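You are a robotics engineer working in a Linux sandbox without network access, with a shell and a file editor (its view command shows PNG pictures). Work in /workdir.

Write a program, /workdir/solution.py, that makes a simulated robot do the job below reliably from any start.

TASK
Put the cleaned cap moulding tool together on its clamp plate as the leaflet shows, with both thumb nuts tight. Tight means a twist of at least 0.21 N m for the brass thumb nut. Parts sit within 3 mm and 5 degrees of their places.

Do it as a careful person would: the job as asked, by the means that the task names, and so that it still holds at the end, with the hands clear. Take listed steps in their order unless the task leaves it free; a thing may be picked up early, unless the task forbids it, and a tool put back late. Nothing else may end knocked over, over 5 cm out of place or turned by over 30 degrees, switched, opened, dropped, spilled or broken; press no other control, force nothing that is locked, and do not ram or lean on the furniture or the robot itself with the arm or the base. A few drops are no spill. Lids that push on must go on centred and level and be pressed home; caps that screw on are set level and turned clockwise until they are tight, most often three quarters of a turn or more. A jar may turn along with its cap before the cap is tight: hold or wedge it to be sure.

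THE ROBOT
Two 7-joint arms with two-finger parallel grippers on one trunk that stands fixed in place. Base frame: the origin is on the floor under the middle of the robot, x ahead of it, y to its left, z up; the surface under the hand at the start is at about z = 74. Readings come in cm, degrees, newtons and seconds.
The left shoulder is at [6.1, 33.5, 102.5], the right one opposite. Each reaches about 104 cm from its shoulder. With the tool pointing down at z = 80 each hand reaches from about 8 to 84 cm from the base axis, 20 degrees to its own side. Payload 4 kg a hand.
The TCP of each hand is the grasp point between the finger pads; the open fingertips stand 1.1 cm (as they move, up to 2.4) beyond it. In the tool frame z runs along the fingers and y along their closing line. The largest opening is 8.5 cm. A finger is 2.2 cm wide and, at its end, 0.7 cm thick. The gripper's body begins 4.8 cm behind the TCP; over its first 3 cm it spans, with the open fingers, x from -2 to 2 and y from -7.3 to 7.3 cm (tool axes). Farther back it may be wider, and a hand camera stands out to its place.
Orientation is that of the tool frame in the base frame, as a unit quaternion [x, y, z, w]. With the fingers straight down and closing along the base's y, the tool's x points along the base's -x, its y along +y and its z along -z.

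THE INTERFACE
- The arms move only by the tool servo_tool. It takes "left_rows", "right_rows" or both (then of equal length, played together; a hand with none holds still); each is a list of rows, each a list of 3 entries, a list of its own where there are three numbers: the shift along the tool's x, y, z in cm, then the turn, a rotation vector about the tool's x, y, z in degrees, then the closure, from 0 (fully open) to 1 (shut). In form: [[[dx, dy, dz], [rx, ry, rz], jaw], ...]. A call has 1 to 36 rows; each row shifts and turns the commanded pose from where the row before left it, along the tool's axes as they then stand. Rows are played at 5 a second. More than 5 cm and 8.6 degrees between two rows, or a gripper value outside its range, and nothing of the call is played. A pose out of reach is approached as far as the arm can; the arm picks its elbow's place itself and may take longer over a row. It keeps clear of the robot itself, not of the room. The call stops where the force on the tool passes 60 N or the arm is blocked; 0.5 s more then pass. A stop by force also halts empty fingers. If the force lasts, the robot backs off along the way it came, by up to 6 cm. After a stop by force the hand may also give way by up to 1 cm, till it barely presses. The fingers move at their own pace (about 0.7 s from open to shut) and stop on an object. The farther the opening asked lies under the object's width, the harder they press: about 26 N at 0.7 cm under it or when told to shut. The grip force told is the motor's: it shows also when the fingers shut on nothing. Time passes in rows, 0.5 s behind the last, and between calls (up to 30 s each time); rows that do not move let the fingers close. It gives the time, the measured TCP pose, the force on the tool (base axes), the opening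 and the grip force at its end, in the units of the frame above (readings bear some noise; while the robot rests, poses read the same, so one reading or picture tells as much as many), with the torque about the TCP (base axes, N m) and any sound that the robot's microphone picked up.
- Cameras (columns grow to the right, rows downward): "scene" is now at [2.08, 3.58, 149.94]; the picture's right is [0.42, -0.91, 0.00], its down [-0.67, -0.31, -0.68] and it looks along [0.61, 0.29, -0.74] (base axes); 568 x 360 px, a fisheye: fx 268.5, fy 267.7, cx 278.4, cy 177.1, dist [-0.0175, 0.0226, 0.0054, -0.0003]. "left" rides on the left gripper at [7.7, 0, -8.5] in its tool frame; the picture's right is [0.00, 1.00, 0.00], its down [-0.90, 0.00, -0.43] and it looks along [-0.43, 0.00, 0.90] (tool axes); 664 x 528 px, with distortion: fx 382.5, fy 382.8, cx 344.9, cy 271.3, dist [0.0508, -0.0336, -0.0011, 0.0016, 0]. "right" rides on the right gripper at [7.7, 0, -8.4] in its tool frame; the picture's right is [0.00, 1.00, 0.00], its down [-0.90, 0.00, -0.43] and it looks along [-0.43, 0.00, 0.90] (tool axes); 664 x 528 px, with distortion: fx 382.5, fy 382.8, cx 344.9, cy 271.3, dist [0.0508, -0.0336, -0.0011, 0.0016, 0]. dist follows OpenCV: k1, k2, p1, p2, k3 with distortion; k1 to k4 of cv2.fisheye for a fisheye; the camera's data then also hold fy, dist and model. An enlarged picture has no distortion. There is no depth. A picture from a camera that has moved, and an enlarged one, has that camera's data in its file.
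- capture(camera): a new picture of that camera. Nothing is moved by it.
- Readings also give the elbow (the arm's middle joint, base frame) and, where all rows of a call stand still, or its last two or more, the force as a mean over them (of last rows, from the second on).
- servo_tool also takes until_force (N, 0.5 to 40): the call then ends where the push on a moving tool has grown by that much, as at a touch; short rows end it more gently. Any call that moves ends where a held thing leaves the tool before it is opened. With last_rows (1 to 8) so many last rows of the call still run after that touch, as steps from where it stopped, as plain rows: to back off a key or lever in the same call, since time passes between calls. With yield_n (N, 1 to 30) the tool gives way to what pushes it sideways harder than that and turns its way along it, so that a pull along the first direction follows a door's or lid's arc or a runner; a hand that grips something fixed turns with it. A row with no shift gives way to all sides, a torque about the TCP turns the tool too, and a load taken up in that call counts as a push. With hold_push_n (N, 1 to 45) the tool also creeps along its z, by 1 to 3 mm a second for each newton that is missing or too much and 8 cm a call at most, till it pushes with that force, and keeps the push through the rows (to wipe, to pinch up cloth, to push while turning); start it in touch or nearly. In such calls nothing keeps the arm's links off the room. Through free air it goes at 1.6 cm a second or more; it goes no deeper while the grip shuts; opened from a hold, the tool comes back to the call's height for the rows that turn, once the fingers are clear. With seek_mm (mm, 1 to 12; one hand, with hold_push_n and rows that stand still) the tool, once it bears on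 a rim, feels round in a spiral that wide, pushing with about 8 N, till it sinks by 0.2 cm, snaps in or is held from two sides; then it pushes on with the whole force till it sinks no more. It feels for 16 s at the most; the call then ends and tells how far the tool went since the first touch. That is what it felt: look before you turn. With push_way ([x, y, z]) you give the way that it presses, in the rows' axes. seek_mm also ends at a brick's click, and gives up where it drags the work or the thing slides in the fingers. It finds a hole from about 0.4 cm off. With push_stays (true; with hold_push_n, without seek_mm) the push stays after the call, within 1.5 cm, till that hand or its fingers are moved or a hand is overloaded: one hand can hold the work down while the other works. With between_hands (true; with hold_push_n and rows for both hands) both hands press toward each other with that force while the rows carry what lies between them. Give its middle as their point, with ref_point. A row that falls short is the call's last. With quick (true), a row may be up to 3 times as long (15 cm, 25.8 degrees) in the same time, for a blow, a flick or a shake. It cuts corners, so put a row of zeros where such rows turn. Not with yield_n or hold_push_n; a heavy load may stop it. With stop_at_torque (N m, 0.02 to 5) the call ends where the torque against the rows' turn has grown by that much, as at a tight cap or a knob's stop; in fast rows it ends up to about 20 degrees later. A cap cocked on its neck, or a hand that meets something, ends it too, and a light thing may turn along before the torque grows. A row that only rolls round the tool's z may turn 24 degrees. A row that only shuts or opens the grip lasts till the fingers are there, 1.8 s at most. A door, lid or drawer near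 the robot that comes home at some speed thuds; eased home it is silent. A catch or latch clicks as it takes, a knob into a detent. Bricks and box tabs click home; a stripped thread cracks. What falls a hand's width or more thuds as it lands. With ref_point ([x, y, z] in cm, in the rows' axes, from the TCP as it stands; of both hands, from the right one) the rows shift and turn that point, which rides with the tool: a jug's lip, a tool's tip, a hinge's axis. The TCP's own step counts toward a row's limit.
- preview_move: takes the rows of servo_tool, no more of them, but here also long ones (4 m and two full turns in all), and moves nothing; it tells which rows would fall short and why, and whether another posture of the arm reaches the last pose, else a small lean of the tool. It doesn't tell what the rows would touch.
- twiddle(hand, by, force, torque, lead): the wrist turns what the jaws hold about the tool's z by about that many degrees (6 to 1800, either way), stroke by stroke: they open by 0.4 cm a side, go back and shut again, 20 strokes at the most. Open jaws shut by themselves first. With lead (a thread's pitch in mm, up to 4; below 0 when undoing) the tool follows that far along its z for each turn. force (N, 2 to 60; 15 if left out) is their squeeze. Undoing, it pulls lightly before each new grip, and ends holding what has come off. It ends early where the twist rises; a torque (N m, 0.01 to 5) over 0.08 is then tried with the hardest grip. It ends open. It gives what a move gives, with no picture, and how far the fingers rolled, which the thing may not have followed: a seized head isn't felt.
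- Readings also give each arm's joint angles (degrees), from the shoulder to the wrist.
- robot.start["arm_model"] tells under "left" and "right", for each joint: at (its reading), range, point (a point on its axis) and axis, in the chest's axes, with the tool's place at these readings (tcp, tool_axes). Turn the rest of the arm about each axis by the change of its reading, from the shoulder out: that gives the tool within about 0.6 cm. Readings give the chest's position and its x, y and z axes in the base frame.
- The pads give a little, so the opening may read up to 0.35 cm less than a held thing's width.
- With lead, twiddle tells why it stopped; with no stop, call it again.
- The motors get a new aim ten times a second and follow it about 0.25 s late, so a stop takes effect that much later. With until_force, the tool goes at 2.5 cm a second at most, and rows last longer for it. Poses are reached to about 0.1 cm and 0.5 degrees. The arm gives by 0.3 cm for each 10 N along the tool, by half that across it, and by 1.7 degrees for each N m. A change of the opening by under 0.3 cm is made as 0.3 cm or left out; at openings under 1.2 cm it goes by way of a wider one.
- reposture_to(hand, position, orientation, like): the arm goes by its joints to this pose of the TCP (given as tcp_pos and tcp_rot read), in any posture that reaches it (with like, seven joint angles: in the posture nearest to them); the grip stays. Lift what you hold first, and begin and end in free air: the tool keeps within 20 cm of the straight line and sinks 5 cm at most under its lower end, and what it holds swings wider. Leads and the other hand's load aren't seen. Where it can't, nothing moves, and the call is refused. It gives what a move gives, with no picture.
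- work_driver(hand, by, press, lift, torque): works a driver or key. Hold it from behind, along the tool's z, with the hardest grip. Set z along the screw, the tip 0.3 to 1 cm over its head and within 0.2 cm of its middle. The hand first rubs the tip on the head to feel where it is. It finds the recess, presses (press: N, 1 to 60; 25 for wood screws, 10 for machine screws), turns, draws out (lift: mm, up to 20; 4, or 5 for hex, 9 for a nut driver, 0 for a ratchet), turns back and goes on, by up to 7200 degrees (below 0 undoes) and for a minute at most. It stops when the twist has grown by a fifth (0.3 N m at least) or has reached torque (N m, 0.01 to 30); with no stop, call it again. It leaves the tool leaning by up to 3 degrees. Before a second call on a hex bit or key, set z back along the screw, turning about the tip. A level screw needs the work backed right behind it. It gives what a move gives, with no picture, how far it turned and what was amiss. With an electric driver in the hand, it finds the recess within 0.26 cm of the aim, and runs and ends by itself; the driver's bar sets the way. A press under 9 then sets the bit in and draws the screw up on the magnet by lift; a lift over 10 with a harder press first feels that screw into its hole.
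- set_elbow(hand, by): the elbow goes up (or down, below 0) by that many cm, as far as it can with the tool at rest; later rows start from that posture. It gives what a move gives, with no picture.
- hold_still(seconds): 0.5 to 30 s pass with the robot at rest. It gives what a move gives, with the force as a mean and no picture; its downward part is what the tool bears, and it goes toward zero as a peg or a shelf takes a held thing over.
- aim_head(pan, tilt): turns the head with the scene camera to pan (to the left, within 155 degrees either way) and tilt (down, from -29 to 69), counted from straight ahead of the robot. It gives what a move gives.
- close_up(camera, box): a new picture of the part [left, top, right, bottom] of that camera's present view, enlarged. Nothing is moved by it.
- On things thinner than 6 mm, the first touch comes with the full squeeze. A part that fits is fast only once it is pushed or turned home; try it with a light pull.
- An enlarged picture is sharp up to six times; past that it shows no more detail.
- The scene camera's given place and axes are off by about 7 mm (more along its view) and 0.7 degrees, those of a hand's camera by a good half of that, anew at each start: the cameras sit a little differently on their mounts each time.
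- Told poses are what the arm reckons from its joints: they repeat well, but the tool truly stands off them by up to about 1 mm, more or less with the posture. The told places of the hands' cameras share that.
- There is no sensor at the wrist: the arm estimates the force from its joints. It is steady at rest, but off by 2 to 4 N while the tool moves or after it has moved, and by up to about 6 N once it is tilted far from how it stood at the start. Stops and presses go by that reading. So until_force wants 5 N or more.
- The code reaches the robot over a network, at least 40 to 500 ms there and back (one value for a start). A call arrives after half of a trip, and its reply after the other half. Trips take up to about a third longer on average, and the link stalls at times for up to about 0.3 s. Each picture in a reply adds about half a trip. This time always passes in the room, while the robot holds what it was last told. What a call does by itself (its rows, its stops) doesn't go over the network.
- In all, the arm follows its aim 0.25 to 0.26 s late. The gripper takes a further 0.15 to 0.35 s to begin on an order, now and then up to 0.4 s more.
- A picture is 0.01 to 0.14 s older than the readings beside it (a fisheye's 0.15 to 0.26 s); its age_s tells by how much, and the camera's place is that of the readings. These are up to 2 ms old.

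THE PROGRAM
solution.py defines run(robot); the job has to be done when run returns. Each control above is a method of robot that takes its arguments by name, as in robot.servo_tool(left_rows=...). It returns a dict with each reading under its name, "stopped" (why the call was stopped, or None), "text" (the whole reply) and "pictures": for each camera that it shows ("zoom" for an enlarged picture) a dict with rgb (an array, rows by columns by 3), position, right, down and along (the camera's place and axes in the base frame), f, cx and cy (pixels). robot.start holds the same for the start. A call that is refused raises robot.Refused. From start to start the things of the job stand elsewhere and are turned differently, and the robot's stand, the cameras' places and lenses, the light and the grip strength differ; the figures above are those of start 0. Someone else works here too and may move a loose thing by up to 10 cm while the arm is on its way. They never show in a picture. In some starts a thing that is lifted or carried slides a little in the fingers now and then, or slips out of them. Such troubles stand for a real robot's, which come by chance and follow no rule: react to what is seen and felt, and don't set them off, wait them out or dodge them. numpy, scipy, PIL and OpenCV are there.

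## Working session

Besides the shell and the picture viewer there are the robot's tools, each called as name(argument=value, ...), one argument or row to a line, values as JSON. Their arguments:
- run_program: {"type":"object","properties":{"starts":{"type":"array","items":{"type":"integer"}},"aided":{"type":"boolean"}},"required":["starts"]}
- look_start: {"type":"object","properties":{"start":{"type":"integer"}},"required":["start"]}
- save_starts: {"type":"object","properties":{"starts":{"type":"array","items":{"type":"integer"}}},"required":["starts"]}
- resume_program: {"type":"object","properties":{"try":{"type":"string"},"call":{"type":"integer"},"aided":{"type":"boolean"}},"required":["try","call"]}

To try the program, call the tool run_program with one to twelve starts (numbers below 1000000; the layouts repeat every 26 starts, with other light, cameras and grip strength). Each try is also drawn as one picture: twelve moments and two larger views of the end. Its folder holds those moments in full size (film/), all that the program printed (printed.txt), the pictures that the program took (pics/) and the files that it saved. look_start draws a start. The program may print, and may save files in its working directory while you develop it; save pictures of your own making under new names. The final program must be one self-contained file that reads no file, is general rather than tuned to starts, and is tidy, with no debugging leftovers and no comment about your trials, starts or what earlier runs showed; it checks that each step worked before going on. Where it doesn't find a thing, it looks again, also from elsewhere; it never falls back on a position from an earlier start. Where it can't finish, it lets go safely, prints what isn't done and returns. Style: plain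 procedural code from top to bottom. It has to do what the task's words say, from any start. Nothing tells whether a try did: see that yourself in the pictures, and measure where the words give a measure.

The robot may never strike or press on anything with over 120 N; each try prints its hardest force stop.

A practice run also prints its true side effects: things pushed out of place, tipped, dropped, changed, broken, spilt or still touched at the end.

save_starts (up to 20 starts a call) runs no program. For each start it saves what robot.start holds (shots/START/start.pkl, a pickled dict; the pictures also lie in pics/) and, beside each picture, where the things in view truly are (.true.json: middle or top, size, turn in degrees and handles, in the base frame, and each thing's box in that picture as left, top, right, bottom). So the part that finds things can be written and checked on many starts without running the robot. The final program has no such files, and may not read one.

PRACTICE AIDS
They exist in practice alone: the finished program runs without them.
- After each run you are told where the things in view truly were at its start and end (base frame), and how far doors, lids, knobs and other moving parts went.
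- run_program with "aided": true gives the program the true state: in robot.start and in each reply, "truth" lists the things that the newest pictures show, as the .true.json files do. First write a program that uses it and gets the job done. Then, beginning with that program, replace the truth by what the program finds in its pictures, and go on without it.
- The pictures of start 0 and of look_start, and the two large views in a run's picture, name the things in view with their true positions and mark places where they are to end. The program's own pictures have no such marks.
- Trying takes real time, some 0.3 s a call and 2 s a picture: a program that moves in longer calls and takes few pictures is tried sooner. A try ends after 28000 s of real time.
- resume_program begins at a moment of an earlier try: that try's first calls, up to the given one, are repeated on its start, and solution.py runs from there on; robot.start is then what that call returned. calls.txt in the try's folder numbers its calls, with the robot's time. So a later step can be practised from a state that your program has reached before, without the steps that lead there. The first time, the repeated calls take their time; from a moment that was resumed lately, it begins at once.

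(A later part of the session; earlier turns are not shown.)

run_program(
  starts=[0,1,4,5,6,12],
  aided=true,
)

```text
start 0: the program ran to its end; ended at 90 s after 53 calls; force stops 0; side effects: none; picture: runs/006_start0/film.png
truly, at the start (base frame, cm): ejector plate middle [53.7, 28.5, 76.5], turned -90.0 degrees; retainer plate middle [52.2, 3.0, 76.4], turned -90.0 degrees; core plate middle [63.2, 28.5, 76.8], turned -90.0 degrees; cavity plate middle [73.0, 28.5, 77.0], turned -90.0 degrees; riser block middle [52.2, 15.8, 77.2], turned -90.0 degrees; ejector pin middle [74.0, -19.9, 78.4], turned -90.0 degrees; return spring middle [73.5, -6.0, 76.3], turned -150.0 degrees; core insert middle [69.3, -12.4, 76.2], turned -26.0 degrees; stripper ring middle [65.2, -26.2, 75.6], turned -91.0 degrees; cavity insert middle [55.7, -18.2, 76.2], turned 0.0 degrees; riser block middle [52.2, -9.8, 77.2], turned -90.0 degrees; ejector pin middle [74.0, -30.7, 78.4], turned -90.0 degrees; return spring middle [71.2, -25.8, 76.3], turned 161.0 degrees; core insert middle [69.8, -22.1, 76.2], turned 2.0 degrees; stripper ring middle [77.6, -24.0, 75.6], turned 26.0 degrees; cavity insert middle [82.4, -33.7, 75.0], turned -33.0 degrees
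truly, at the end (base frame, cm): ejector plate middle [53.7, 28.5, 76.5], turned -90.0 degrees; retainer plate middle [52.2, 3.0, 76.4], turned -90.0 degrees; core plate middle [63.2, 28.5, 76.8], turned -90.0 degrees; cavity plate middle [73.0, 28.5, 77.0], turned -90.0 degrees; riser block middle [52.2, 15.8, 77.2], turned -90.0 degrees; ejector pin middle [74.0, -19.9, 78.4], turned -90.0 degrees; core insert middle [69.3, -12.4, 76.2], turned -26.0 degrees; stripper ring middle [65.2, -26.2, 75.6], turned -91.0 degrees; cavity insert middle [55.7, -18.2, 76.2], turned 0.0 degrees; riser block middle [52.2, -9.8, 77.2], turned -90.0 degrees; ejector pin middle [74.0, -30.7, 78.4], turned -90.0 degrees; return spring middle [71.2, -25.8, 76.3], turned 161.0 degrees; core insert middle [69.8, -22.1, 76.2], turned 2.0 degrees; stripper ring middle [77.6, -24.0, 75.6], turned 26.0 degrees; cavity insert middle [82.4, -33.7, 75.0], turned -33.0 degrees; sprue bush middle [74.9, 9.4, 76.8], turned -13.0 degrees
  -2.52 91.55] -270 -25 err [ 0.   -0.08 -0.04] [0.18 0.17 0.04] F [0.5, 3.4, 0.2] J [44.8, 37.8, 39.5, 91.8, -54.5, 64.0, -74.5] gap 0.0 t 36.8
right go [ 45. -10. 105.] -180 0 err [ 0.   -0.02  0.  ] [-0.11  0.11 -0.11] F [0.7, 0.7, -1.3] J [52.7, 21.4, 32.9, 82.0, -11.4, 79.9, -19.5] gap 0.0 t 41.1
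right go [ 45. -35. 105.] -30 0 err [-0.02  0.02  0.01] [ 0.06  0.22 -0.09] F [-0.4, 0.9, -1.4] J [10.7, 11.8, 17.2, 92.7, -3.5, 76.2, 157.0] gap 0.0 t 46.2
left go [42. 22. 98.] 0 0 err [-0.04 -0.1  -0.07] [0.   0.   0.23] F [0.6, -0.2, -0.2] J [-2.5, 15.2, -24.5, 103.4, 7.0, 62.9, 155.8] gap 8.52 t 48.4
left go [42. 22. 98.] 0 0 err [-0.02 -0.07 -0.05] [0.   0.   0.11] F [0.5, -0.1, -0.1] J [-2.6, 15.2, -24.4, 103.4, 7.0, 62.9, 155.8] gap 0.0 t 51.7
left go [53.43  3.   92.5 ] 0 0 err [-0.1  -0.07 -0.08] [-0.11  0.11  0.11] F [0.3, -0.9, 0.0] J [21.2, 41.7, -21.5, 71.2, 15.1, 69.9, 137.2] gap 0.0 t 56.2
left go [45.92  3.   91.24] 0 -28 err [-0.07  0.   -0.04] [-0.03  0.12 -0.11] F [-0.5, -1.0, -1.5] J [51.1, 24.1, 2.0, 111.2, 39.9, 32.3, 98.6] gap 0.0 t 58.7
left go [50.76  0.51 92.28] 60 -15 err [-0.    0.   -0.04] [-0.12  0.06  0.11] F [-0.5, -0.6, -1.0] J [46.7, 41.1, 5.4, 71.4, 11.6, 71.4, 73.4] gap 0.0 t 62.2
left go [52.2   4.23 92.5 ] 90 0 err [ 0.02 -0.04  0.  ] [ 0.16 -0.   -0.16] F [-0.3, -0.6, -0.3] J [36.1, 37.3, 7.5, 76.3, -4.8, 66.6, 61.6] gap 0.0 t 64.8
left go [52.2  10.75 90.51] 90 25 err [-0.04 -0.02 -0.04] [ 0.27 -0.27 -0.11] F [-0.6, 0.0, 1.7] J [6.6, 32.4, -7.2, 96.3, -27.3, 49.0, 95.0] gap 0.0 t 67.3
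left go [44.45  3.   90.51] 180 25 err [-0.03 -0.06 -0.03] [ 0.02  0.07 -0.11] F [-0.3, -1.0, -1.8] J [93.4, 36.9, 65.6, 112.7, -33.9, 32.8, -13.2] gap 0.0 t 71.4
left go [50.97  3.   92.5 ] 180 0 err [0.03 0.03 0.  ] [ 0.11 -0.11 -0.  ] F [-1.0, -0.3, -0.3] J [60.9, 44.4, 52.4, 77.9, -35.0, 74.6, -7.4] gap 0.0 t 73.8
left go [52.2   1.77 92.5 ] 270 0 err [-0.01  0.02 -0.06] [-0.24  0.08  0.16] F [-1.0, -0.3, -0.6] J [66.2, 54.1, 71.7, 74.5, -50.5, 84.7, -89.4] gap 0.0 t 77.9
left go [52.2   8.52 91.55] 270 -25 err [-0.03  0.01  0.04] [ 0.11 -0.08  0.14] F [-0.4, 0.2, 1.1] J [50.3, 44.1, 62.6, 95.8, -65.5, 78.6, -59.4] gap 0.0 t 80.3
left go [ 45.  10. 105.] 180 0 err [-0.02 -0.01  0.02] [-0.11  0.23 -0.  ] F [-0.2, 0.2, 0.3] J [67.8, 26.7, 59.3, 82.7, -23.0, 83.2, -8.7] gap 0.0 t 84.6
left go [ 45.  35. 105.] 30 0 err [-0.02 -0.01 -0.04] [ 0.14 -0.08 -0.13] F [0.1, -0.4, -0.8] J [24.8, 12.5, 35.0, 93.6, -7.4, 76.1, 161.2] gap 0.0 t 89.7

start 1: the program ran to its end; ended at 85 s after 53 calls; force stops 0; side effects: none; picture: runs/006_start1/film.png
truly, at the start (base frame, cm): ejector plate middle [53.7, 28.5, 76.5], turned -90.0 degrees; retainer plate middle [52.2, 3.0, 76.4], turned -90.0 degrees; core plate middle [63.2, 28.5, 76.8], turned -90.0 degrees; cavity plate middle [73.0, 28.5, 77.0], turned -90.0 degrees; riser block middle [54.1, 17.3, 77.2], turned 85.0 degrees; ejector pin middle [74.0, -19.9, 78.4], turned -90.0 degrees; return spring middle [74.4, -10.2, 76.3], turned 71.0 degrees; core insert middle [69.9, -15.3, 76.2], turned 145.0 degrees; stripper ring middle [68.6, -24.7, 75.6], turned 115.0 degrees; cavity insert middle [50.7, -8.2, 76.2], turned -19.0 degrees; riser block middle [50.7, -17.6, 77.2], turned 120.0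 degrees; ejector pin middle [74.0, -30.7, 78.4], turned -90.0 degrees; return spring middle [74.0, -25.3, 76.3], turned -90.0 degrees; core insert middle [65.1, -19.0, 76.2], turned 11.0 degrees; stripper ring middle [82.0, -23.1, 74.4], turned -131.0 degrees; cavity insert middle [44.4, -37.1, 75.0], turned 40.0 degrees
truly, at the end (base frame, cm): ejector plate middle [53.7, 28.5, 76.5], turned -90.0 degrees; retainer plate middle [52.2, 3.0, 76.4], turned -90.0 degrees; core plate middle [63.2, 28.5, 76.8], turned -90.0 degrees; cavity plate middle [73.0, 28.5, 77.0], turned -90.0 degrees; riser block middle [54.1, 17.3, 77.2], turned 85.0 degrees; ejector pin middle [74.0, -19.9, 78.4], turned -90.0 degrees; return spring middle [74.4, -10.2, 76.3], turned 71.0 degrees; core insert middle [69.9, -15.3, 76.2], turned 145.0 degrees; stripper ring middle [68.6, -24.7, 75.6], turned 115.0 degrees; cavity insert middle [50.7, -8.2, 76.2], turned -19.0 degrees; riser block middle [50.7, -17.6, 77.2], turned 120.0 degrees; ejector pin middle [74.0, -30.7, 78.4], turned -90.0 degrees; return spring middle [74.0, -25.3, 76.3], turned -90.0 degrees; core insert middle [65.1, -19.0, 76.2], turned 11.0 degrees; stripper ring middle [82.0, -23.1, 74.4], turned -131.0 degrees; cavity insert middle [44.4, -37.1, 75.0], turned 40.0 degrees
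-2.52 91.55] -270 -25 err [ 0.04 -0.09 -0.03] [ 0.12 -0.16 -0.19] F [-0.6, -1.3, -0.2] J [44.8, 37.9, 39.8, 91.9, -55.1, 64.3, -73.7] gap 0.0 t 34.5
right go [ 45. -10. 105.] -180 0 err [-0.02 -0.08  0.  ] [ 0.   -0.11  0.11] F [-0.4, -1.2, -0.2] J [51.7, 21.3, 31.8, 82.0, -11.3, 80.0, -19.8] gap 0.0 t 38.6
right go [ 45. -35. 105.] -30 0 err [ 0.01 -0.03 -0.02] [-0.11  0.03 -0.2 ] F [-1.5, -0.9, 1.6] J [9.2, 11.7, 15.4, 92.9, -3.3, 75.9, 157.0] gap 0.0 t 43.6
left go [42. 22. 98.] 0 0 err [ 0.01 -0.04 -0.03] [0.23 0.23 0.23] F [-0.4, -0.2, -1.0] J [-5.9, 15.8, -28.4, 103.2, 8.1, 63.2, 154.9] gap 8.53 t 45.8
left go [42. 22. 98.] 0 0 err [ 0.   -0.02 -0.01] [0.23 0.23 0.11] F [-0.5, -0.1, -0.9] J [-5.9, 15.8, -28.4, 103.2, 8.0, 63.2, 154.9] gap 0.0 t 48.9
left go [53.43  3.   92.5 ] 0 0 err [-0.04 -0.07 -0.04] [0.11 0.   0.11] F [-0.8, -0.1, -0.4] J [19.0, 42.4, -25.8, 71.1, 18.1, 70.4, 135.2] gap 0.0 t 53.1
left go [45.92  3.   91.24] 0 -28 err [-0.05  0.02  0.03] [ 0.19 -0.13  0.31] F [0.1, 0.7, -1.9] J [48.4, 24.0, -1.5, 111.3, 42.5, 32.9, 96.6] gap 0.0 t 55.5
left go [50.76  0.51 92.28] 60 -15 err [-0.06 -0.05 -0.02] [ 0.17 -0.03 -0.09] F [-0.2, -0.2, -1.6] J [45.1, 40.9, 2.2, 71.7, 13.9, 71.3, 71.5] gap 0.0 t 58.8
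left go [52.2   4.23 92.5 ] 90 0 err [-0.04 -0.06  0.04] [ 0.  0. -0.] F [-0.2, -0.4, -0.3] J [34.2, 37.3, 4.3, 76.1, -2.8, 66.7, 60.3] gap 0.0 t 61.2
left go [52.2  10.75 90.51] 90 25 err [-0.08  0.   -0.03] [ 0.1  -0.09 -0.06] F [-0.3, 0.5, 1.1] J [4.1, 32.8, -10.6, 96.1, -25.1, 48.5, 93.5] gap 0.0 t 63.5
left go [44.45  3.   90.51] 180 25 err [-0.06 -0.04  0.02] [-0.09  0.07 -0.14] F [0.2, 1.5, -2.0] J [92.7, 35.9, 63.9, 112.9, -31.7, 31.9, -15.2] gap 0.0 t 67.3
left go [50.97  3.   92.5 ] 180 0 err [-0.04 -0.02 -0.07] [ 0.11 -0.   -0.  ] F [-1.9, -0.7, -0.7] J [60.3, 43.8, 50.8, 78.1, -33.8, 73.9, -8.3] gap 0.0 t 69.6
left go [52.2   1.77 92.5 ] 270 0 err [-0.05 -0.03 -0.04] [-0.16  0.16 -0.16] F [-0.1, 1.4, 0.3] J [65.7, 52.9, 69.2, 74.4, -48.4, 83.4, -90.8] gap 0.0 t 73.5
left go [52.2   8.52 91.55] 270 -25 err [-0.02  0.02  0.04] [-0.11  0.01  0.27] F [0.9, 0.9, 0.0] J [49.5, 43.0, 60.4, 95.9, -64.4, 76.9, -60.0] gap 0.0 t 75.7
left go [ 45.  10. 105.] 180 0 err [-0.02 -0.03  0.03] [ 0.23 -0.11  0.11] F [0.1, 0.4, -0.6] J [66.0, 26.1, 56.0, 82.2, -21.4, 83.1, -10.1] gap 0.0 t 79.8
left go [ 45.  35. 105.] 30 0 err [-0.02 -0.04  0.03] [ 0.19  0.17 -0.13] F [-1.1, -0.5, -1.2] J [22.6, 12.4, 32.5, 93.3, -7.1, 76.4, 160.9] gap 0.0 t 84.8

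start 4: the program ran to its end; ended at 72 s after 53 calls; force stops 0; side effects: none; picture: runs/006_start4/film.png
truly, at the start (base frame, cm): ejector plate middle [58.7, 28.5, 76.5], turned -90.0 degrees; retainer plate middle [57.2, 3.0, 76.4], turned -90.0 degrees; core plate middle [68.2, 28.5, 76.8], turned -90.0 degrees; cavity plate middle [78.0, 28.5, 77.0], turned -90.0 degrees; riser block middle [59.0, 13.6, 77.2], turned 76.0 degrees; ejector pin middle [79.0, -19.9, 78.4], turned -90.0 degrees; return spring middle [76.7, 14.6, 76.3], turned -148.0 degrees; core insert middle [63.1, -17.6, 76.2], turned 130.0 degrees; stripper ring middle [57.8, -25.3, 75.6], turned 138.0 degrees; cavity insert middle [66.0, -25.7, 76.2], turned 3.0 degrees; riser block middle [57.2, -9.8, 77.2], turned -90.0 degrees; ejector pin middle [79.0, -30.7, 78.4], turned -90.0 degrees; return spring middle [76.6, -23.6, 76.3], turned -30.0 degrees; core insert middle [72.2, -23.5, 76.2], turned -142.0 degrees; stripper ring middle [83.1, -37.5, 74.4], turned -122.0 degrees; cavity insert middle [49.8, -32.4, 75.0], turned 93.0 degrees
truly, at the end (base frame, cm): ejector plate middle [58.7, 28.5, 76.5], turned -90.0 degrees; retainer plate middle [57.2, 3.0, 76.4], turned -90.0 degrees; core plate middle [68.2, 28.5, 76.8], turned -90.0 degrees; cavity plate middle [78.0, 28.5, 77.0], turned -90.0 degrees; riser block middle [59.0, 13.6, 77.2], turned 76.0 degrees; ejector pin middle [79.0, -19.9, 78.4], turned -90.0 degrees; return spring middle [76.7, 14.6, 76.3], turned -148.0 degrees; core insert middle [63.1, -17.6, 76.2], turned 130.0 degrees; stripper ring middle [57.8, -25.3, 75.6], turned 138.0 degrees; cavity insert middle [66.0, -25.7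, 76.2], turned 3.0 degrees; riser block middle [57.2, -9.8, 77.2], turned -90.0 degrees; ejector pin middle [79.0, -30.7, 78.4], turned -90.0 degrees; return spring middle [76.6, -23.6, 76.3], turned -30.0 degrees; core insert middle [72.2, -23.5, 76.2], turned -142.0 degrees; stripper ring middle [83.1, -37.5, 74.4], turned -122.0 degrees; cavity insert middle [49.8, -32.4, 75.0], turned 93.0 degrees
p 0.0 t 26.9
right go [57.2  -2.52 91.55] -270 -25 err [-0.04 -0.09 -0.04] [-0.18 -0.15 -0.04] F [-0.3, -2.1, -0.6] J [33.2, 40.8, 26.1, 80.8, -47.0, 63.9, -81.1] gap 0.0 t 28.7
right go [ 45. -10. 105.] -180 0 err [-0.06 -0.03  0.01] [0.34 0.11 0.  ] F [0.6, -0.4, -0.8] J [41.2, 19.8, 15.9, 81.9, -5.6, 78.7, -25.1] gap 0.0 t 32.2
right go [ 45. -35. 105.] -30 0 err [-0.05 -0.04 -0.04] [-0.36 -0.02  0.27] F [-0.3, 0.3, 0.0] J [-0.2, 11.5, 3.9, 92.9, -1.1, 75.5, 153.9] gap 0.0 t 37.0
left go [42. 22. 98.] 0 0 err [ 0.01  0.02 -0.07] [0.23 0.11 0.23] F [1.7, 3.2, 3.3] J [-4.8, 15.5, -27.0, 103.4, 7.6, 62.9, 155.3] gap 8.53 t 39.0
left go [42. 22. 98.] 0 0 err [ 0.    0.   -0.06] [0.23 0.11 0.11] F [1.7, 3.2, 3.2] J [-4.8, 15.5, -27.0, 103.4, 7.6, 62.9, 155.3] gap 0.0 t 41.4
left go [58.43  3.   92.5 ] 0 0 err [ 0.02 -0.01 -0.07] [0. 0. 0.] F [0.0, 0.6, 3.1] J [19.5, 48.0, -23.6, 59.2, 17.8, 75.9, 139.8] gap 0.0 t 45.1
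left go [50.92  3.   91.24] 0 -28 err [-0.03  0.03 -0.09] [-0.08  0.12  0.14] F [2.8, 0.7, 1.0] J [40.8, 27.9, -5.1, 104.6, 41.3, 34.0, 103.1] gap 0.0 t 47.0
left go [55.76  0.51 92.28] 60 -15 err [-0.01  0.01 -0.13] [ 0.07 -0.09 -0.07] F [0.6, 0.7, 2.3] J [40.6, 46.3, -0.1, 61.3, 15.4, 75.7, 75.0] gap 0.0 t 49.7
left go [57.2   4.23 92.5 ] 90 0 err [ 0.06 -0.03 -0.01] [ 0.16 -0.16 -0.  ] F [1.3, -0.7, 2.3] J [30.1, 43.2, 1.5, 64.8, -0.8, 71.9, 61.2] gap 0.0 t 51.7
left go [57.2  10.75 90.51] 90 25 err [-0.02  0.   -0.1 ] [-0.04  0.    0.16] F [1.2, -0.7, 1.8] J [2.0, 38.7, -13.4, 85.4, -20.3, 53.0, 89.8] gap 0.0 t 53.5
left go [49.45  3.   90.51] 180 25 err [ 0.03 -0.03 -0.04] [-0.06 -0.04 -0.25] F [1.7, 1.4, 0.2] J [80.2, 35.9, 54.3, 106.1, -26.5, 32.1, -17.1] gap 0.0 t 56.8
left go [55.97  3.   92.5 ] 180 0 err [ 0.04  0.02 -0.03] [ 0.23  0.11 -0.11] F [0.6, 0.3, 1.0] J [48.8, 45.9, 37.7, 66.9, -26.7, 75.6, -13.5] gap 0.0 t 58.6
left go [57.2   1.77 92.5 ] 270 0 err [-0.03  0.02 -0.03] [-0.16  0.   -0.08] F [0.3, 2.3, 3.2] J [54.8, 52.8, 56.5, 62.9, -42.0, 83.2, -96.5] gap 0.0 t 62.0
left go [57.2   8.52 91.55] 270 -25 err [ 0.06 -0.01 -0.03] [-0.03  0.09  0.25] F [0.0, 0.3, 1.6] J [38.2, 43.3, 45.7, 84.9, -57.9, 73.5, -67.5] gap 0.0 t 63.7
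left go [ 45.  10. 105.] 180 0 err [-0.05  0.02 -0.07] [ 0.    0.11 -0.  ] F [2.0, 0.1, 0.2] J [57.0, 22.3, 39.7, 82.4, -14.2, 80.3, -16.9] gap 0.0 t 67.3
left go [ 45.  35. 105.] 30 0 err [-0.02  0.04 -0.12] [0.08 0.14 0.2 ] F [1.5, -0.1, 1.2] J [15.8, 11.9, 23.7, 93.3, -5.0, 75.9, 158.9] gap 0.0 t 72.1

start 5: the program ran to its end; ended at 73 s after 53 calls; force stops 0; side effects: none; picture: runs/006_start5/film.png
truly, at the start (base frame, cm): ejector plate middle [53.7, 18.5, 76.5], turned -90.0 degrees; retainer plate middle [52.2, -7.0, 76.4], turned -90.0 degrees; core plate middle [63.2, 18.5, 76.8], turned -90.0 degrees; cavity plate middle [73.0, 18.5, 77.0], turned -90.0 degrees; riser block middle [52.2, 5.8, 77.2], turned -90.0 degrees; ejector pin middle [74.0, -29.9, 78.4], turned -90.0 degrees; return spring middle [74.2, -16.0, 76.3], turned -80.0 degrees; core insert middle [73.6, -6.1, 76.2], turned 129.0 degrees; stripper ring middle [65.6, -32.0, 75.6], turned 134.0 degrees; cavity insert middle [60.4, -29.9, 76.2], turned -90.0 degrees; riser block middle [55.8, -19.0, 77.2], turned -111.0 degrees; ejector pin middle [74.0, -40.7, 78.4], turned -90.0 degrees; return spring middle [71.1, -35.8, 76.3], turned -95.0 degrees; core insert middle [50.6, -29.6, 76.2], turned 175.0 degrees; stripper ring middle [43.7, -42.3, 74.4], turned -10.0 degrees; cavity insert middle [73.7, -49.9, 75.0], turned 161.0 degrees
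truly, at the end (base frame, cm): ejector plate middle [53.7, 18.5, 76.5], turned -90.0 degrees; retainer plate middle [52.2, -7.0, 76.4], turned -90.0 degrees; core plate middle [63.2, 18.5, 76.8], turned -90.0 degrees; cavity plate middle [73.0, 18.5, 77.0], turned -90.0 degrees; riser block middle [52.2, 5.8, 77.2], turned -90.0 degrees; ejector pin middle [74.0, -29.9, 78.4], turned -90.0 degrees; return spring middle [74.2, -16.0, 76.3], turned -80.0 degrees; stripper ring middle [65.6, -32.0, 75.6], turned 134.0 degrees; cavity insert middle [60.4, -29.9, 76.2], turned -90.0 degrees; riser block middle [55.8, -19.0, 77.2], turned -111.0 degrees; ejector pin middle [74.0, -40.7, 78.4], turned -90.0 degrees; return spring middle [71.1, -35.8, 76.3], turned -95.0 degrees; core insert middle [50.6, -29.6, 76.2], turned 175.0 degrees; stripper ring middle [43.7, -42.3, 74.4], turned -10.0 degrees; cavity insert middle [73.7, -49.9, 75.0], turned 161.0 degrees; sprue bush middle [63.5, -22.8, 76.8], turned -115.0 degrees
ght go [ 52.2  -12.52  91.55] -270 -25 err [ 0.01 -0.05  0.05] [-0.04  0.19 -0.16] F [1.4, 0.7, 0.1] J [26.8, 32.4, 26.9, 96.6, -45.6, 61.2, -68.1] gap 0.0 t 28.9
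right go [ 45. -10. 105.] -180 0 err [0.01 0.03 0.04] [-0.11 -0.   -0.11] F [0.2, 0.7, -1.4] J [40.4, 20.1, 14.5, 81.4, -5.0, 79.2, -25.6] gap 0.0 t 32.5
right go [ 45. -35. 105.] -30 0 err [-0.03 -0.02  0.02] [-0.25 -0.05  0.27] F [-1.5, 1.5, -1.5] J [-2.2, 11.6, 1.4, 92.6, -0.5, 75.7, 153.5] gap 0.0 t 37.3
left go [42. 22. 98.] 0 0 err [-0.07  0.    0.03] [-0.23  0.23 -0.23] F [-1.5, 0.5, 2.1] J [-0.1, 14.9, -21.5, 103.3, 6.3, 63.3, 156.2] gap 8.5 t 39.3
left go [42. 22. 98.] 0 0 err [-0.05  0.03  0.06] [-0.34  0.23  0.  ] F [-1.4, -0.1, 1.6] J [-0.3, 14.9, -21.5, 103.3, 6.3, 63.3, 156.5] gap 0.0 t 41.4
left go [53.43 -7.   92.5 ] 0 0 err [-0.01  0.01 -0.07] [0. 0. 0.] F [-2.3, 0.3, 0.4] J [32.3, 49.8, -19.2, 54.3, 14.9, 77.9, 131.8] gap 0.0 t 45.6
left go [45.92 -7.   91.24] 0 -28 err [-0.07  0.07 -0.05] [-0.11  0.34  0.03] F [-1.0, 0.1, -0.8] J [58.1, 32.5, 1.2, 95.5, 34.9, 41.8, 98.4] gap 0.0 t 47.4
left go [50.76 -9.49 92.28] 60 -15 err [-0.01  0.04 -0.07] [-0.28 -0.16 -0.03] F [-2.6, -0.4, -0.3] J [52.4, 52.4, 5.7, 48.8, 9.8, 84.3, 69.8] gap 0.0 t 50.2
left go [52.2  -5.77 92.5 ] 90 0 err [-0.05  0.04 -0.01] [-0.   -0.16 -0.16] F [-2.2, -0.9, 1.0] J [43.1, 45.5, 7.0, 60.4, -5.1, 74.5, 53.2] gap 0.0 t 52.2
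left go [52.2   0.75 90.51] 90 25 err [ 0.    0.04 -0.01] [ 0.1  -0.09 -0.06] F [-2.2, 0.0, 0.5] J [17.1, 35.9, -8.5, 89.8, -24.6, 47.0, 82.1] gap 0.0 t 54.0
left go [44.45 -7.   90.51] 180 25 err [-0.04  0.11  0.01] [ 0.09 -0.04  0.14] F [-1.0, 0.0, 0.9] J [90.9, 41.4, 55.1, 97.1, -22.6, 40.1, -33.6] gap 0.0 t 57.4
left go [50.97 -7.   92.5 ] 180 0 err [-0.02 -0.01 -0.04] [ 0.    0.23 -0.11] F [-1.9, 0.2, 0.1] J [59.6, 48.9, 41.2, 62.0, -30.3, 78.6, -23.4] gap 0.0 t 59.2
left go [52.2  -8.23 92.5 ] 270 0 err [-0.06  0.08 -0.12] [-0.08  0.08 -0.  ] F [-1.6, 0.4, -0.1] J [63.5, 55.8, 58.1, 57.0, -44.5, 86.4, -108.0] gap 0.0 t 62.6
left go [52.2  -1.48 91.55] 270 -25 err [0.07 0.09 0.05] [-0.06 -0.07  0.1 ] F [-0.6, 1.2, 1.0] J [53.6, 42.7, 50.2, 88.6, -61.7, 69.4, -75.4] gap 0.0 t 64.5
left go [ 45.  10. 105.] 180 0 err [-0.01  0.03 -0.03] [0.11 0.23 0.11] F [-0.5, -0.8, 0.5] J [60.4, 23.2, 45.3, 82.5, -16.4, 81.0, -14.7] gap 0.0 t 68.0
left go [ 45.  35. 105.] 30 0 err [-0.03 -0.02  0.03] [ 0.25 -0.05 -0.13] F [-1.9, -1.9, 0.3] J [18.8, 11.9, 27.4, 93.4, -5.7, 75.9, 159.4] gap 0.0 t 72.8

start 6: the program ran to its end; ended at 73 s after 53 calls; force stops 0; side effects: none; picture: runs/006_start6/film.png
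truly, at the start (base frame, cm): ejector plate middle [53.7, 28.5, 76.5], turned -90.0 degrees; retainer plate middle [52.2, 3.0, 76.4], turned -90.0 degrees; core plate middle [63.2, 28.5, 76.8], turned -90.0 degrees; cavity plate middle [73.0, 28.5, 77.0], turned -90.0 degrees; riser block middle [55.7, 15.5, 77.2], turned 166.0 degrees; ejector pin middle [74.0, -19.9, 78.4], turned -90.0 degrees; return spring middle [71.2, -4.7, 76.3], turned 96.0 degrees; core insert middle [69.8, -12.3, 76.2], turned -128.0 degrees; stripper ring middle [61.3, -25.8, 75.6], turned -38.0 degrees; cavity insert middle [60.4, -19.9, 76.2], turned -90.0 degrees; riser block middle [52.2, -9.8, 77.2], turned -90.0 degrees; ejector pin middle [74.0, -30.7, 78.4], turned -90.0 degrees; return spring middle [74.0, -25.3, 76.3], turned -90.0 degrees; core insert middle [70.1, -20.8, 76.2], turned -171.0 degrees; cavity insert middle [79.2, -30.2, 75.1], turned 113.0 degrees; sprue bush middle [75.5, -10.0, 76.8], turned -31.0 degrees
truly, at the end (base frame, cm): ejector plate middle [53.7, 28.5, 76.5], turned -90.0 degrees; retainer plate middle [52.2, 3.0, 76.4], turned -90.0 degrees; core plate middle [63.2, 28.5, 76.8], turned -90.0 degrees; cavity plate middle [73.0, 28.5, 77.0], turned -90.0 degrees; riser block middle [55.7, 15.5, 77.2], turned 166.0 degrees; ejector pin middle [74.0, -19.9, 78.4], turned -90.0 degrees; core insert middle [69.8, -12.3, 76.2], turned -128.0 degrees; stripper ring middle [61.3, -25.8, 75.6], turned -38.0 degrees; cavity insert middle [60.4, -19.9, 76.2], turned -90.0 degrees; riser block middle [52.2, -9.8, 77.2], turned -90.0 degrees; ejector pin middle [74.0, -30.7, 78.4], turned -90.0 degrees; return spring middle [74.0, -25.3, 76.3], turned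 -90.0 degrees; core insert middle [70.1, -20.8, 76.2], turned -171.0 degrees; stripper ring middle [67.9, -34.6, 75.2], turned 104.0 degrees; cavity insert middle [79.2, -30.2, 75.1], turned 113.0 degrees; sprue bush middle [75.5, -10.0, 76.8], turned -31.0 degrees
.2  -2.52 91.55] -270 -25 err [ 0.06 -0.11 -0.04] [-0.11 -0.08 -0.14] F [0.8, -1.6, -0.3] J [45.9, 38.7, 42.1, 91.6, -56.2, 65.7, -73.2] gap 0.0 t 28.9
right go [ 45. -10. 105.] -180 0 err [-0.06 -0.05 -0.09] [-0.    0.11  0.11] F [0.0, 0.5, 0.1] J [54.6, 21.7, 35.9, 82.3, -12.7, 80.0, -18.4] gap 0.0 t 32.5
right go [ 45. -35. 105.] -30 0 err [-0.06 -0.04 -0.02] [-0.08  0.14 -0.09] F [0.4, 0.1, -0.2] J [11.9, 11.7, 18.8, 93.1, -4.0, 75.9, 157.6] gap 0.0 t 37.3
left go [42. 22. 98.] 0 0 err [-0.07 -0.02 -0.07] [0.11 0.34 0.23] F [0.9, 0.9, 0.5] J [-15.6, 18.3, -41.9, 103.0, 13.2, 64.0, 149.4] gap 8.51 t 39.3
left go [42. 22. 98.] 0 0 err [-0.05  0.02 -0.04] [0.11 0.23 0.11] F [0.9, 1.1, 0.5] J [-15.7, 18.2, -41.9, 103.0, 13.2, 64.0, 149.4] gap 0.0 t 41.8
left go [53.43  3.   92.5 ] 0 0 err [-0.05 -0.09 -0.12] [0.   0.   0.11] F [-0.2, -0.9, -0.2] J [14.7, 44.5, -35.3, 70.9, 25.2, 72.1, 130.4] gap 0.0 t 45.6
left go [45.92  3.   91.24] 0 -28 err [-0.1  -0.02 -0.02] [ 0.   -0.13  0.  ] F [1.8, 0.4, 1.3] J [39.4, 25.0, -14.1, 110.9, 50.1, 36.9, 89.8] gap 0.0 t 47.5
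left go [50.76  0.51 92.28] 60 -15 err [-0.05 -0.09 -0.07] [-0.34 -0.06 -0.02] F [-1.5, 1.6, -0.3] J [39.2, 41.9, -9.1, 70.7, 21.3, 73.6, 66.5] gap 0.0 t 50.3
left go [52.2   4.23 92.5 ] 90 0 err [-0.05 -0.03  0.  ] [ 0.08  0.24 -0.16] F [-0.6, -0.8, -0.1] J [26.9, 37.7, -8.8, 75.9, 5.7, 66.6, 53.8] gap 0.0 t 52.2
left go [52.2  10.75 90.51] 90 25 err [-0.04 -0.06 -0.14] [-0.08 -0.07 -0.02] F [-0.7, 0.2, 0.0] J [-3.5, 34.6, -22.6, 95.6, -15.8, 46.4, 85.7] gap 0.0 t 54.0
left go [44.45  3.   90.51] 180 25 err [-0.04 -0.07 -0.03] [-0.09 -0.04 -0.14] F [-0.6, 0.9, 0.5] J [89.2, 33.1, 57.6, 112.6, -23.3, 29.9, -23.0] gap 0.0 t 57.4
left go [50.97  3.   92.5 ] 180 0 err [-0.02 -0.04 -0.08] [ 0.11  0.23 -0.  ] F [-1.1, 0.0, 1.7] J [57.4, 41.7, 43.9, 78.2, -29.0, 71.4, -11.7] gap 0.0 t 59.1
left go [52.2   1.77 92.5 ] 270 0 err [ 0.   -0.02 -0.04] [0.   0.   0.16] F [-0.4, 0.8, -2.5] J [63.8, 50.4, 63.3, 74.2, -44.2, 80.8, -93.1] gap 0.0 t 62.5
left go [52.2   8.52 91.55] 270 -25 err [-0.08 -0.03 -0.07] [0.13 0.09 0.22] F [-0.6, -0.2, -0.4] J [46.9, 40.6, 54.5, 95.8, -61.1, 73.1, -62.2] gap 0.0 t 64.3
left go [ 45.  10. 105.] 180 0 err [-0.04 -0.06  0.  ] [ 0.11  0.11 -0.  ] F [0.6, -1.2, -2.7] J [61.7, 23.8, 47.7, 82.3, -17.5, 81.5, -14.0] gap 0.0 t 67.8
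left go [ 45.  35. 105.] 30 0 err [-0.08 -0.07 -0.03] [0.22 0.06 0.09] F [-0.2, -0.2, -0.3] J [18.8, 12.0, 27.4, 93.4, -5.9, 76.0, 159.6] gap 0.0 t 72.7

start 12: the program ran to its end; ended at 77 s after 53 calls; force stops 0; side effects: none; picture: runs/006_start12/film.png
truly, at the start (base frame, cm): ejector plate middle [53.7, 33.5, 76.5], turned -90.0 degrees; retainer plate middle [52.2, 8.0, 76.4], turned -90.0 degrees; core plate middle [63.2, 33.5, 76.8], turned -90.0 degrees; cavity plate middle [73.0, 33.5, 77.0], turned -90.0 degrees; riser block middle [50.5, 19.7, 77.2], turned -164.0 degrees; ejector pin middle [74.0, -14.9, 78.4], turned -90.0 degrees; return spring middle [73.9, 11.0, 76.3], turned 121.0 degrees; core insert middle [74.4, -4.4, 76.2], turned -15.0 degrees; stripper ring middle [67.9, -14.9, 75.6], turned -60.0 degrees; cavity insert middle [72.8, -21.1, 76.2], turned -30.0 degrees; riser block middle [52.2, -4.8, 77.2], turned -90.0 degrees; ejector pin middle [74.0, -25.7, 78.4], turned -90.0 degrees; return spring middle [66.0, -20.5, 76.3], turned -133.0 degrees; core insert middle [55.0, -10.2, 76.2], turned -158.0 degrees; stripper ring middle [78.3, -26.0, 75.2], turned -158.0 degrees; cavity insert middle [43.6, -24.7, 75.0], turned 94.0 degrees
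truly, at the end (base frame, cm): ejector plate middle [53.7, 33.5, 76.5], turned -90.0 degrees; retainer plate middle [52.2, 8.0, 76.4], turned -90.0 degrees; core plate middle [63.2, 33.5, 76.8], turned -90.0 degrees; cavity plate middle [73.0, 33.5, 77.0], turned -90.0 degrees; riser block middle [50.5, 19.7, 77.2], turned -164.0 degrees; ejector pin middle [74.0, -14.9, 78.4], turned -90.0 degrees; return spring middle [73.9, 11.0, 76.3], turned 121.0 degrees; stripper ring middle [67.9, -14.9, 75.6], turned -60.0 degrees; cavity insert middle [72.8, -21.1, 76.2], turned -30.0 degrees; riser block middle [52.2, -4.8, 77.2], turned -90.0 degrees; ejector pin middle [74.0, -25.7, 78.4], turned -90.0 degrees; return spring middle [66.0, -20.5, 76.3], turned -133.0 degrees; core insert middle [55.0, -10.2, 76.2], turned -158.0 degrees; stripper ring middle [78.3, -26.0, 75.2], turned -158.0 degrees; cavity insert middle [43.6, -24.7, 75.0], turned 94.0 degrees; sprue bush middle [74.9, -11.5, 76.8], turned -96.0 degrees
48 91.55] -270 -25 err [-0.04 -0.09  0.02] [-0.25 -0.07 -0.03] F [-2.7, 2.2, -0.4] J [36.8, 36.7, 18.4, 86.8, -42.5, 55.7, -88.7] gap 0.0 t 31.3
right go [ 45. -10. 105.] -180 0 err [-0.07 -0.06 -0.01] [-0.23 -0.11 -0.11] F [0.1, 0.6, 0.1] J [36.2, 20.0, 8.5, 81.2, -2.9, 79.2, -27.6] gap 0.0 t 35.0
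right go [ 45. -35. 105.] -30 0 err [-0.02 -0.05  0.02] [-0.25 -0.05  0.02] F [-1.2, 1.8, -0.1] J [-8.2, 11.8, -6.1, 92.4, 1.2, 75.6, 151.8] gap 0.0 t 39.9
left go [42. 22. 98.] 0 0 err [-0.01  0.   -0.03] [ 0.    0.11 -0.11] F [0.3, -0.4, -1.5] J [-15.6, 18.2, -42.0, 102.9, 13.4, 64.1, 149.0] gap 8.53 t 42.0
left go [42. 22. 98.] 0 0 err [-0.01  0.02 -0.01] [ 0.    0.11 -0.23] F [0.6, -0.4, -1.3] J [-15.6, 18.2, -42.0, 102.9, 13.4, 64.0, 149.0] gap 0.0 t 44.5
left go [53.43  8.   92.5 ] 0 0 err [ 0.07 -0.03 -0.11] [-0.11  0.11 -0.11] F [-0.5, 0.5, -0.1] J [8.5, 41.6, -35.8, 76.7, 24.5, 69.5, 134.0] gap 0.0 t 48.2
left go [45.92  8.   91.24] 0 -28 err [ 0.03  0.01 -0.03] [-0.11 -0.02  0.03] F [1.5, -3.7, -0.7] J [34.0, 21.3, -13.4, 117.2, 51.3, 32.2, 92.2] gap 0.0 t 50.3
left go [50.76  5.51 92.28] 60 -15 err [ 0.04  0.03 -0.04] [-0.03 -0.14 -0.06] F [-1.1, -0.9, -0.7] J [34.9, 37.4, -9.0, 79.3, 21.8, 68.4, 68.7] gap 0.0 t 53.2
left go [52.2   9.23 92.5 ] 90 0 err [ 0.04 -0.01  0.01] [ 0.24  0.08 -0.16] F [1.3, -0.7, -0.6] J [22.0, 34.6, -8.5, 81.7, 5.4, 63.8, 58.6] gap 0.0 t 55.4
left go [52.2  15.75 90.51] 90 25 err [0.03 0.01 0.04] [ 0.22 -0.09  0.13] F [1.8, 0.3, 0.5] J [-10.2, 33.8, -23.2, 97.0, -16.0, 48.3, 91.6] gap 0.0 t 57.4
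left go [44.45  8.   90.51] 180 25 err [ 0.07 -0.01  0.01] [ 0.   -0.04 -0.  ] F [0.5, -1.4, 0.1] J [86.9, 28.8, 58.8, 119.1, -23.7, 25.4, -16.3] gap 0.0 t 61.1
left go [50.97  8.   92.5 ] 180 0 err [ 0.05 -0.03 -0.02] [ 0.23 -0.   -0.  ] F [0.1, 0.9, 0.3] J [55.2, 39.0, 45.5, 83.9, -28.5, 69.1, -5.9] gap 0.0 t 63.1
left go [52.2   6.77 92.5 ] 270 0 err [ 0.05  0.03 -0.03] [-0.16  0.16  0.08] F [-0.9, 1.2, -0.7] J [62.8, 48.6, 66.2, 80.6, -44.2, 78.8, -85.8] gap 0.0 t 66.6
left go [52.2  13.52 91.55] 270 -25 err [ 0.06 -0.01 -0.02] [-0.12 -0.    0.19] F [1.7, 0.5, -0.1] J [42.5, 40.3, 56.6, 97.8, -60.5, 75.4, -55.6] gap 0.0 t 68.6
left go [ 45.  10. 105.] 180 0 err [ 0.   -0.01  0.04] [0.   0.   0.11] F [1.0, -0.8, 0.4] J [62.6, 24.3, 49.5, 82.3, -18.4, 81.8, -13.0] gap 0.0 t 72.4
left go [ 45.  35. 105.] 30 0 err [-0.02  0.01 -0.04] [-0.02 -0.36 -0.13] F [0.1, -0.3, 0.2] J [20.5, 12.0, 29.3, 93.5, -5.9, 75.8, 159.7] gap 0.0 t 77.3
```

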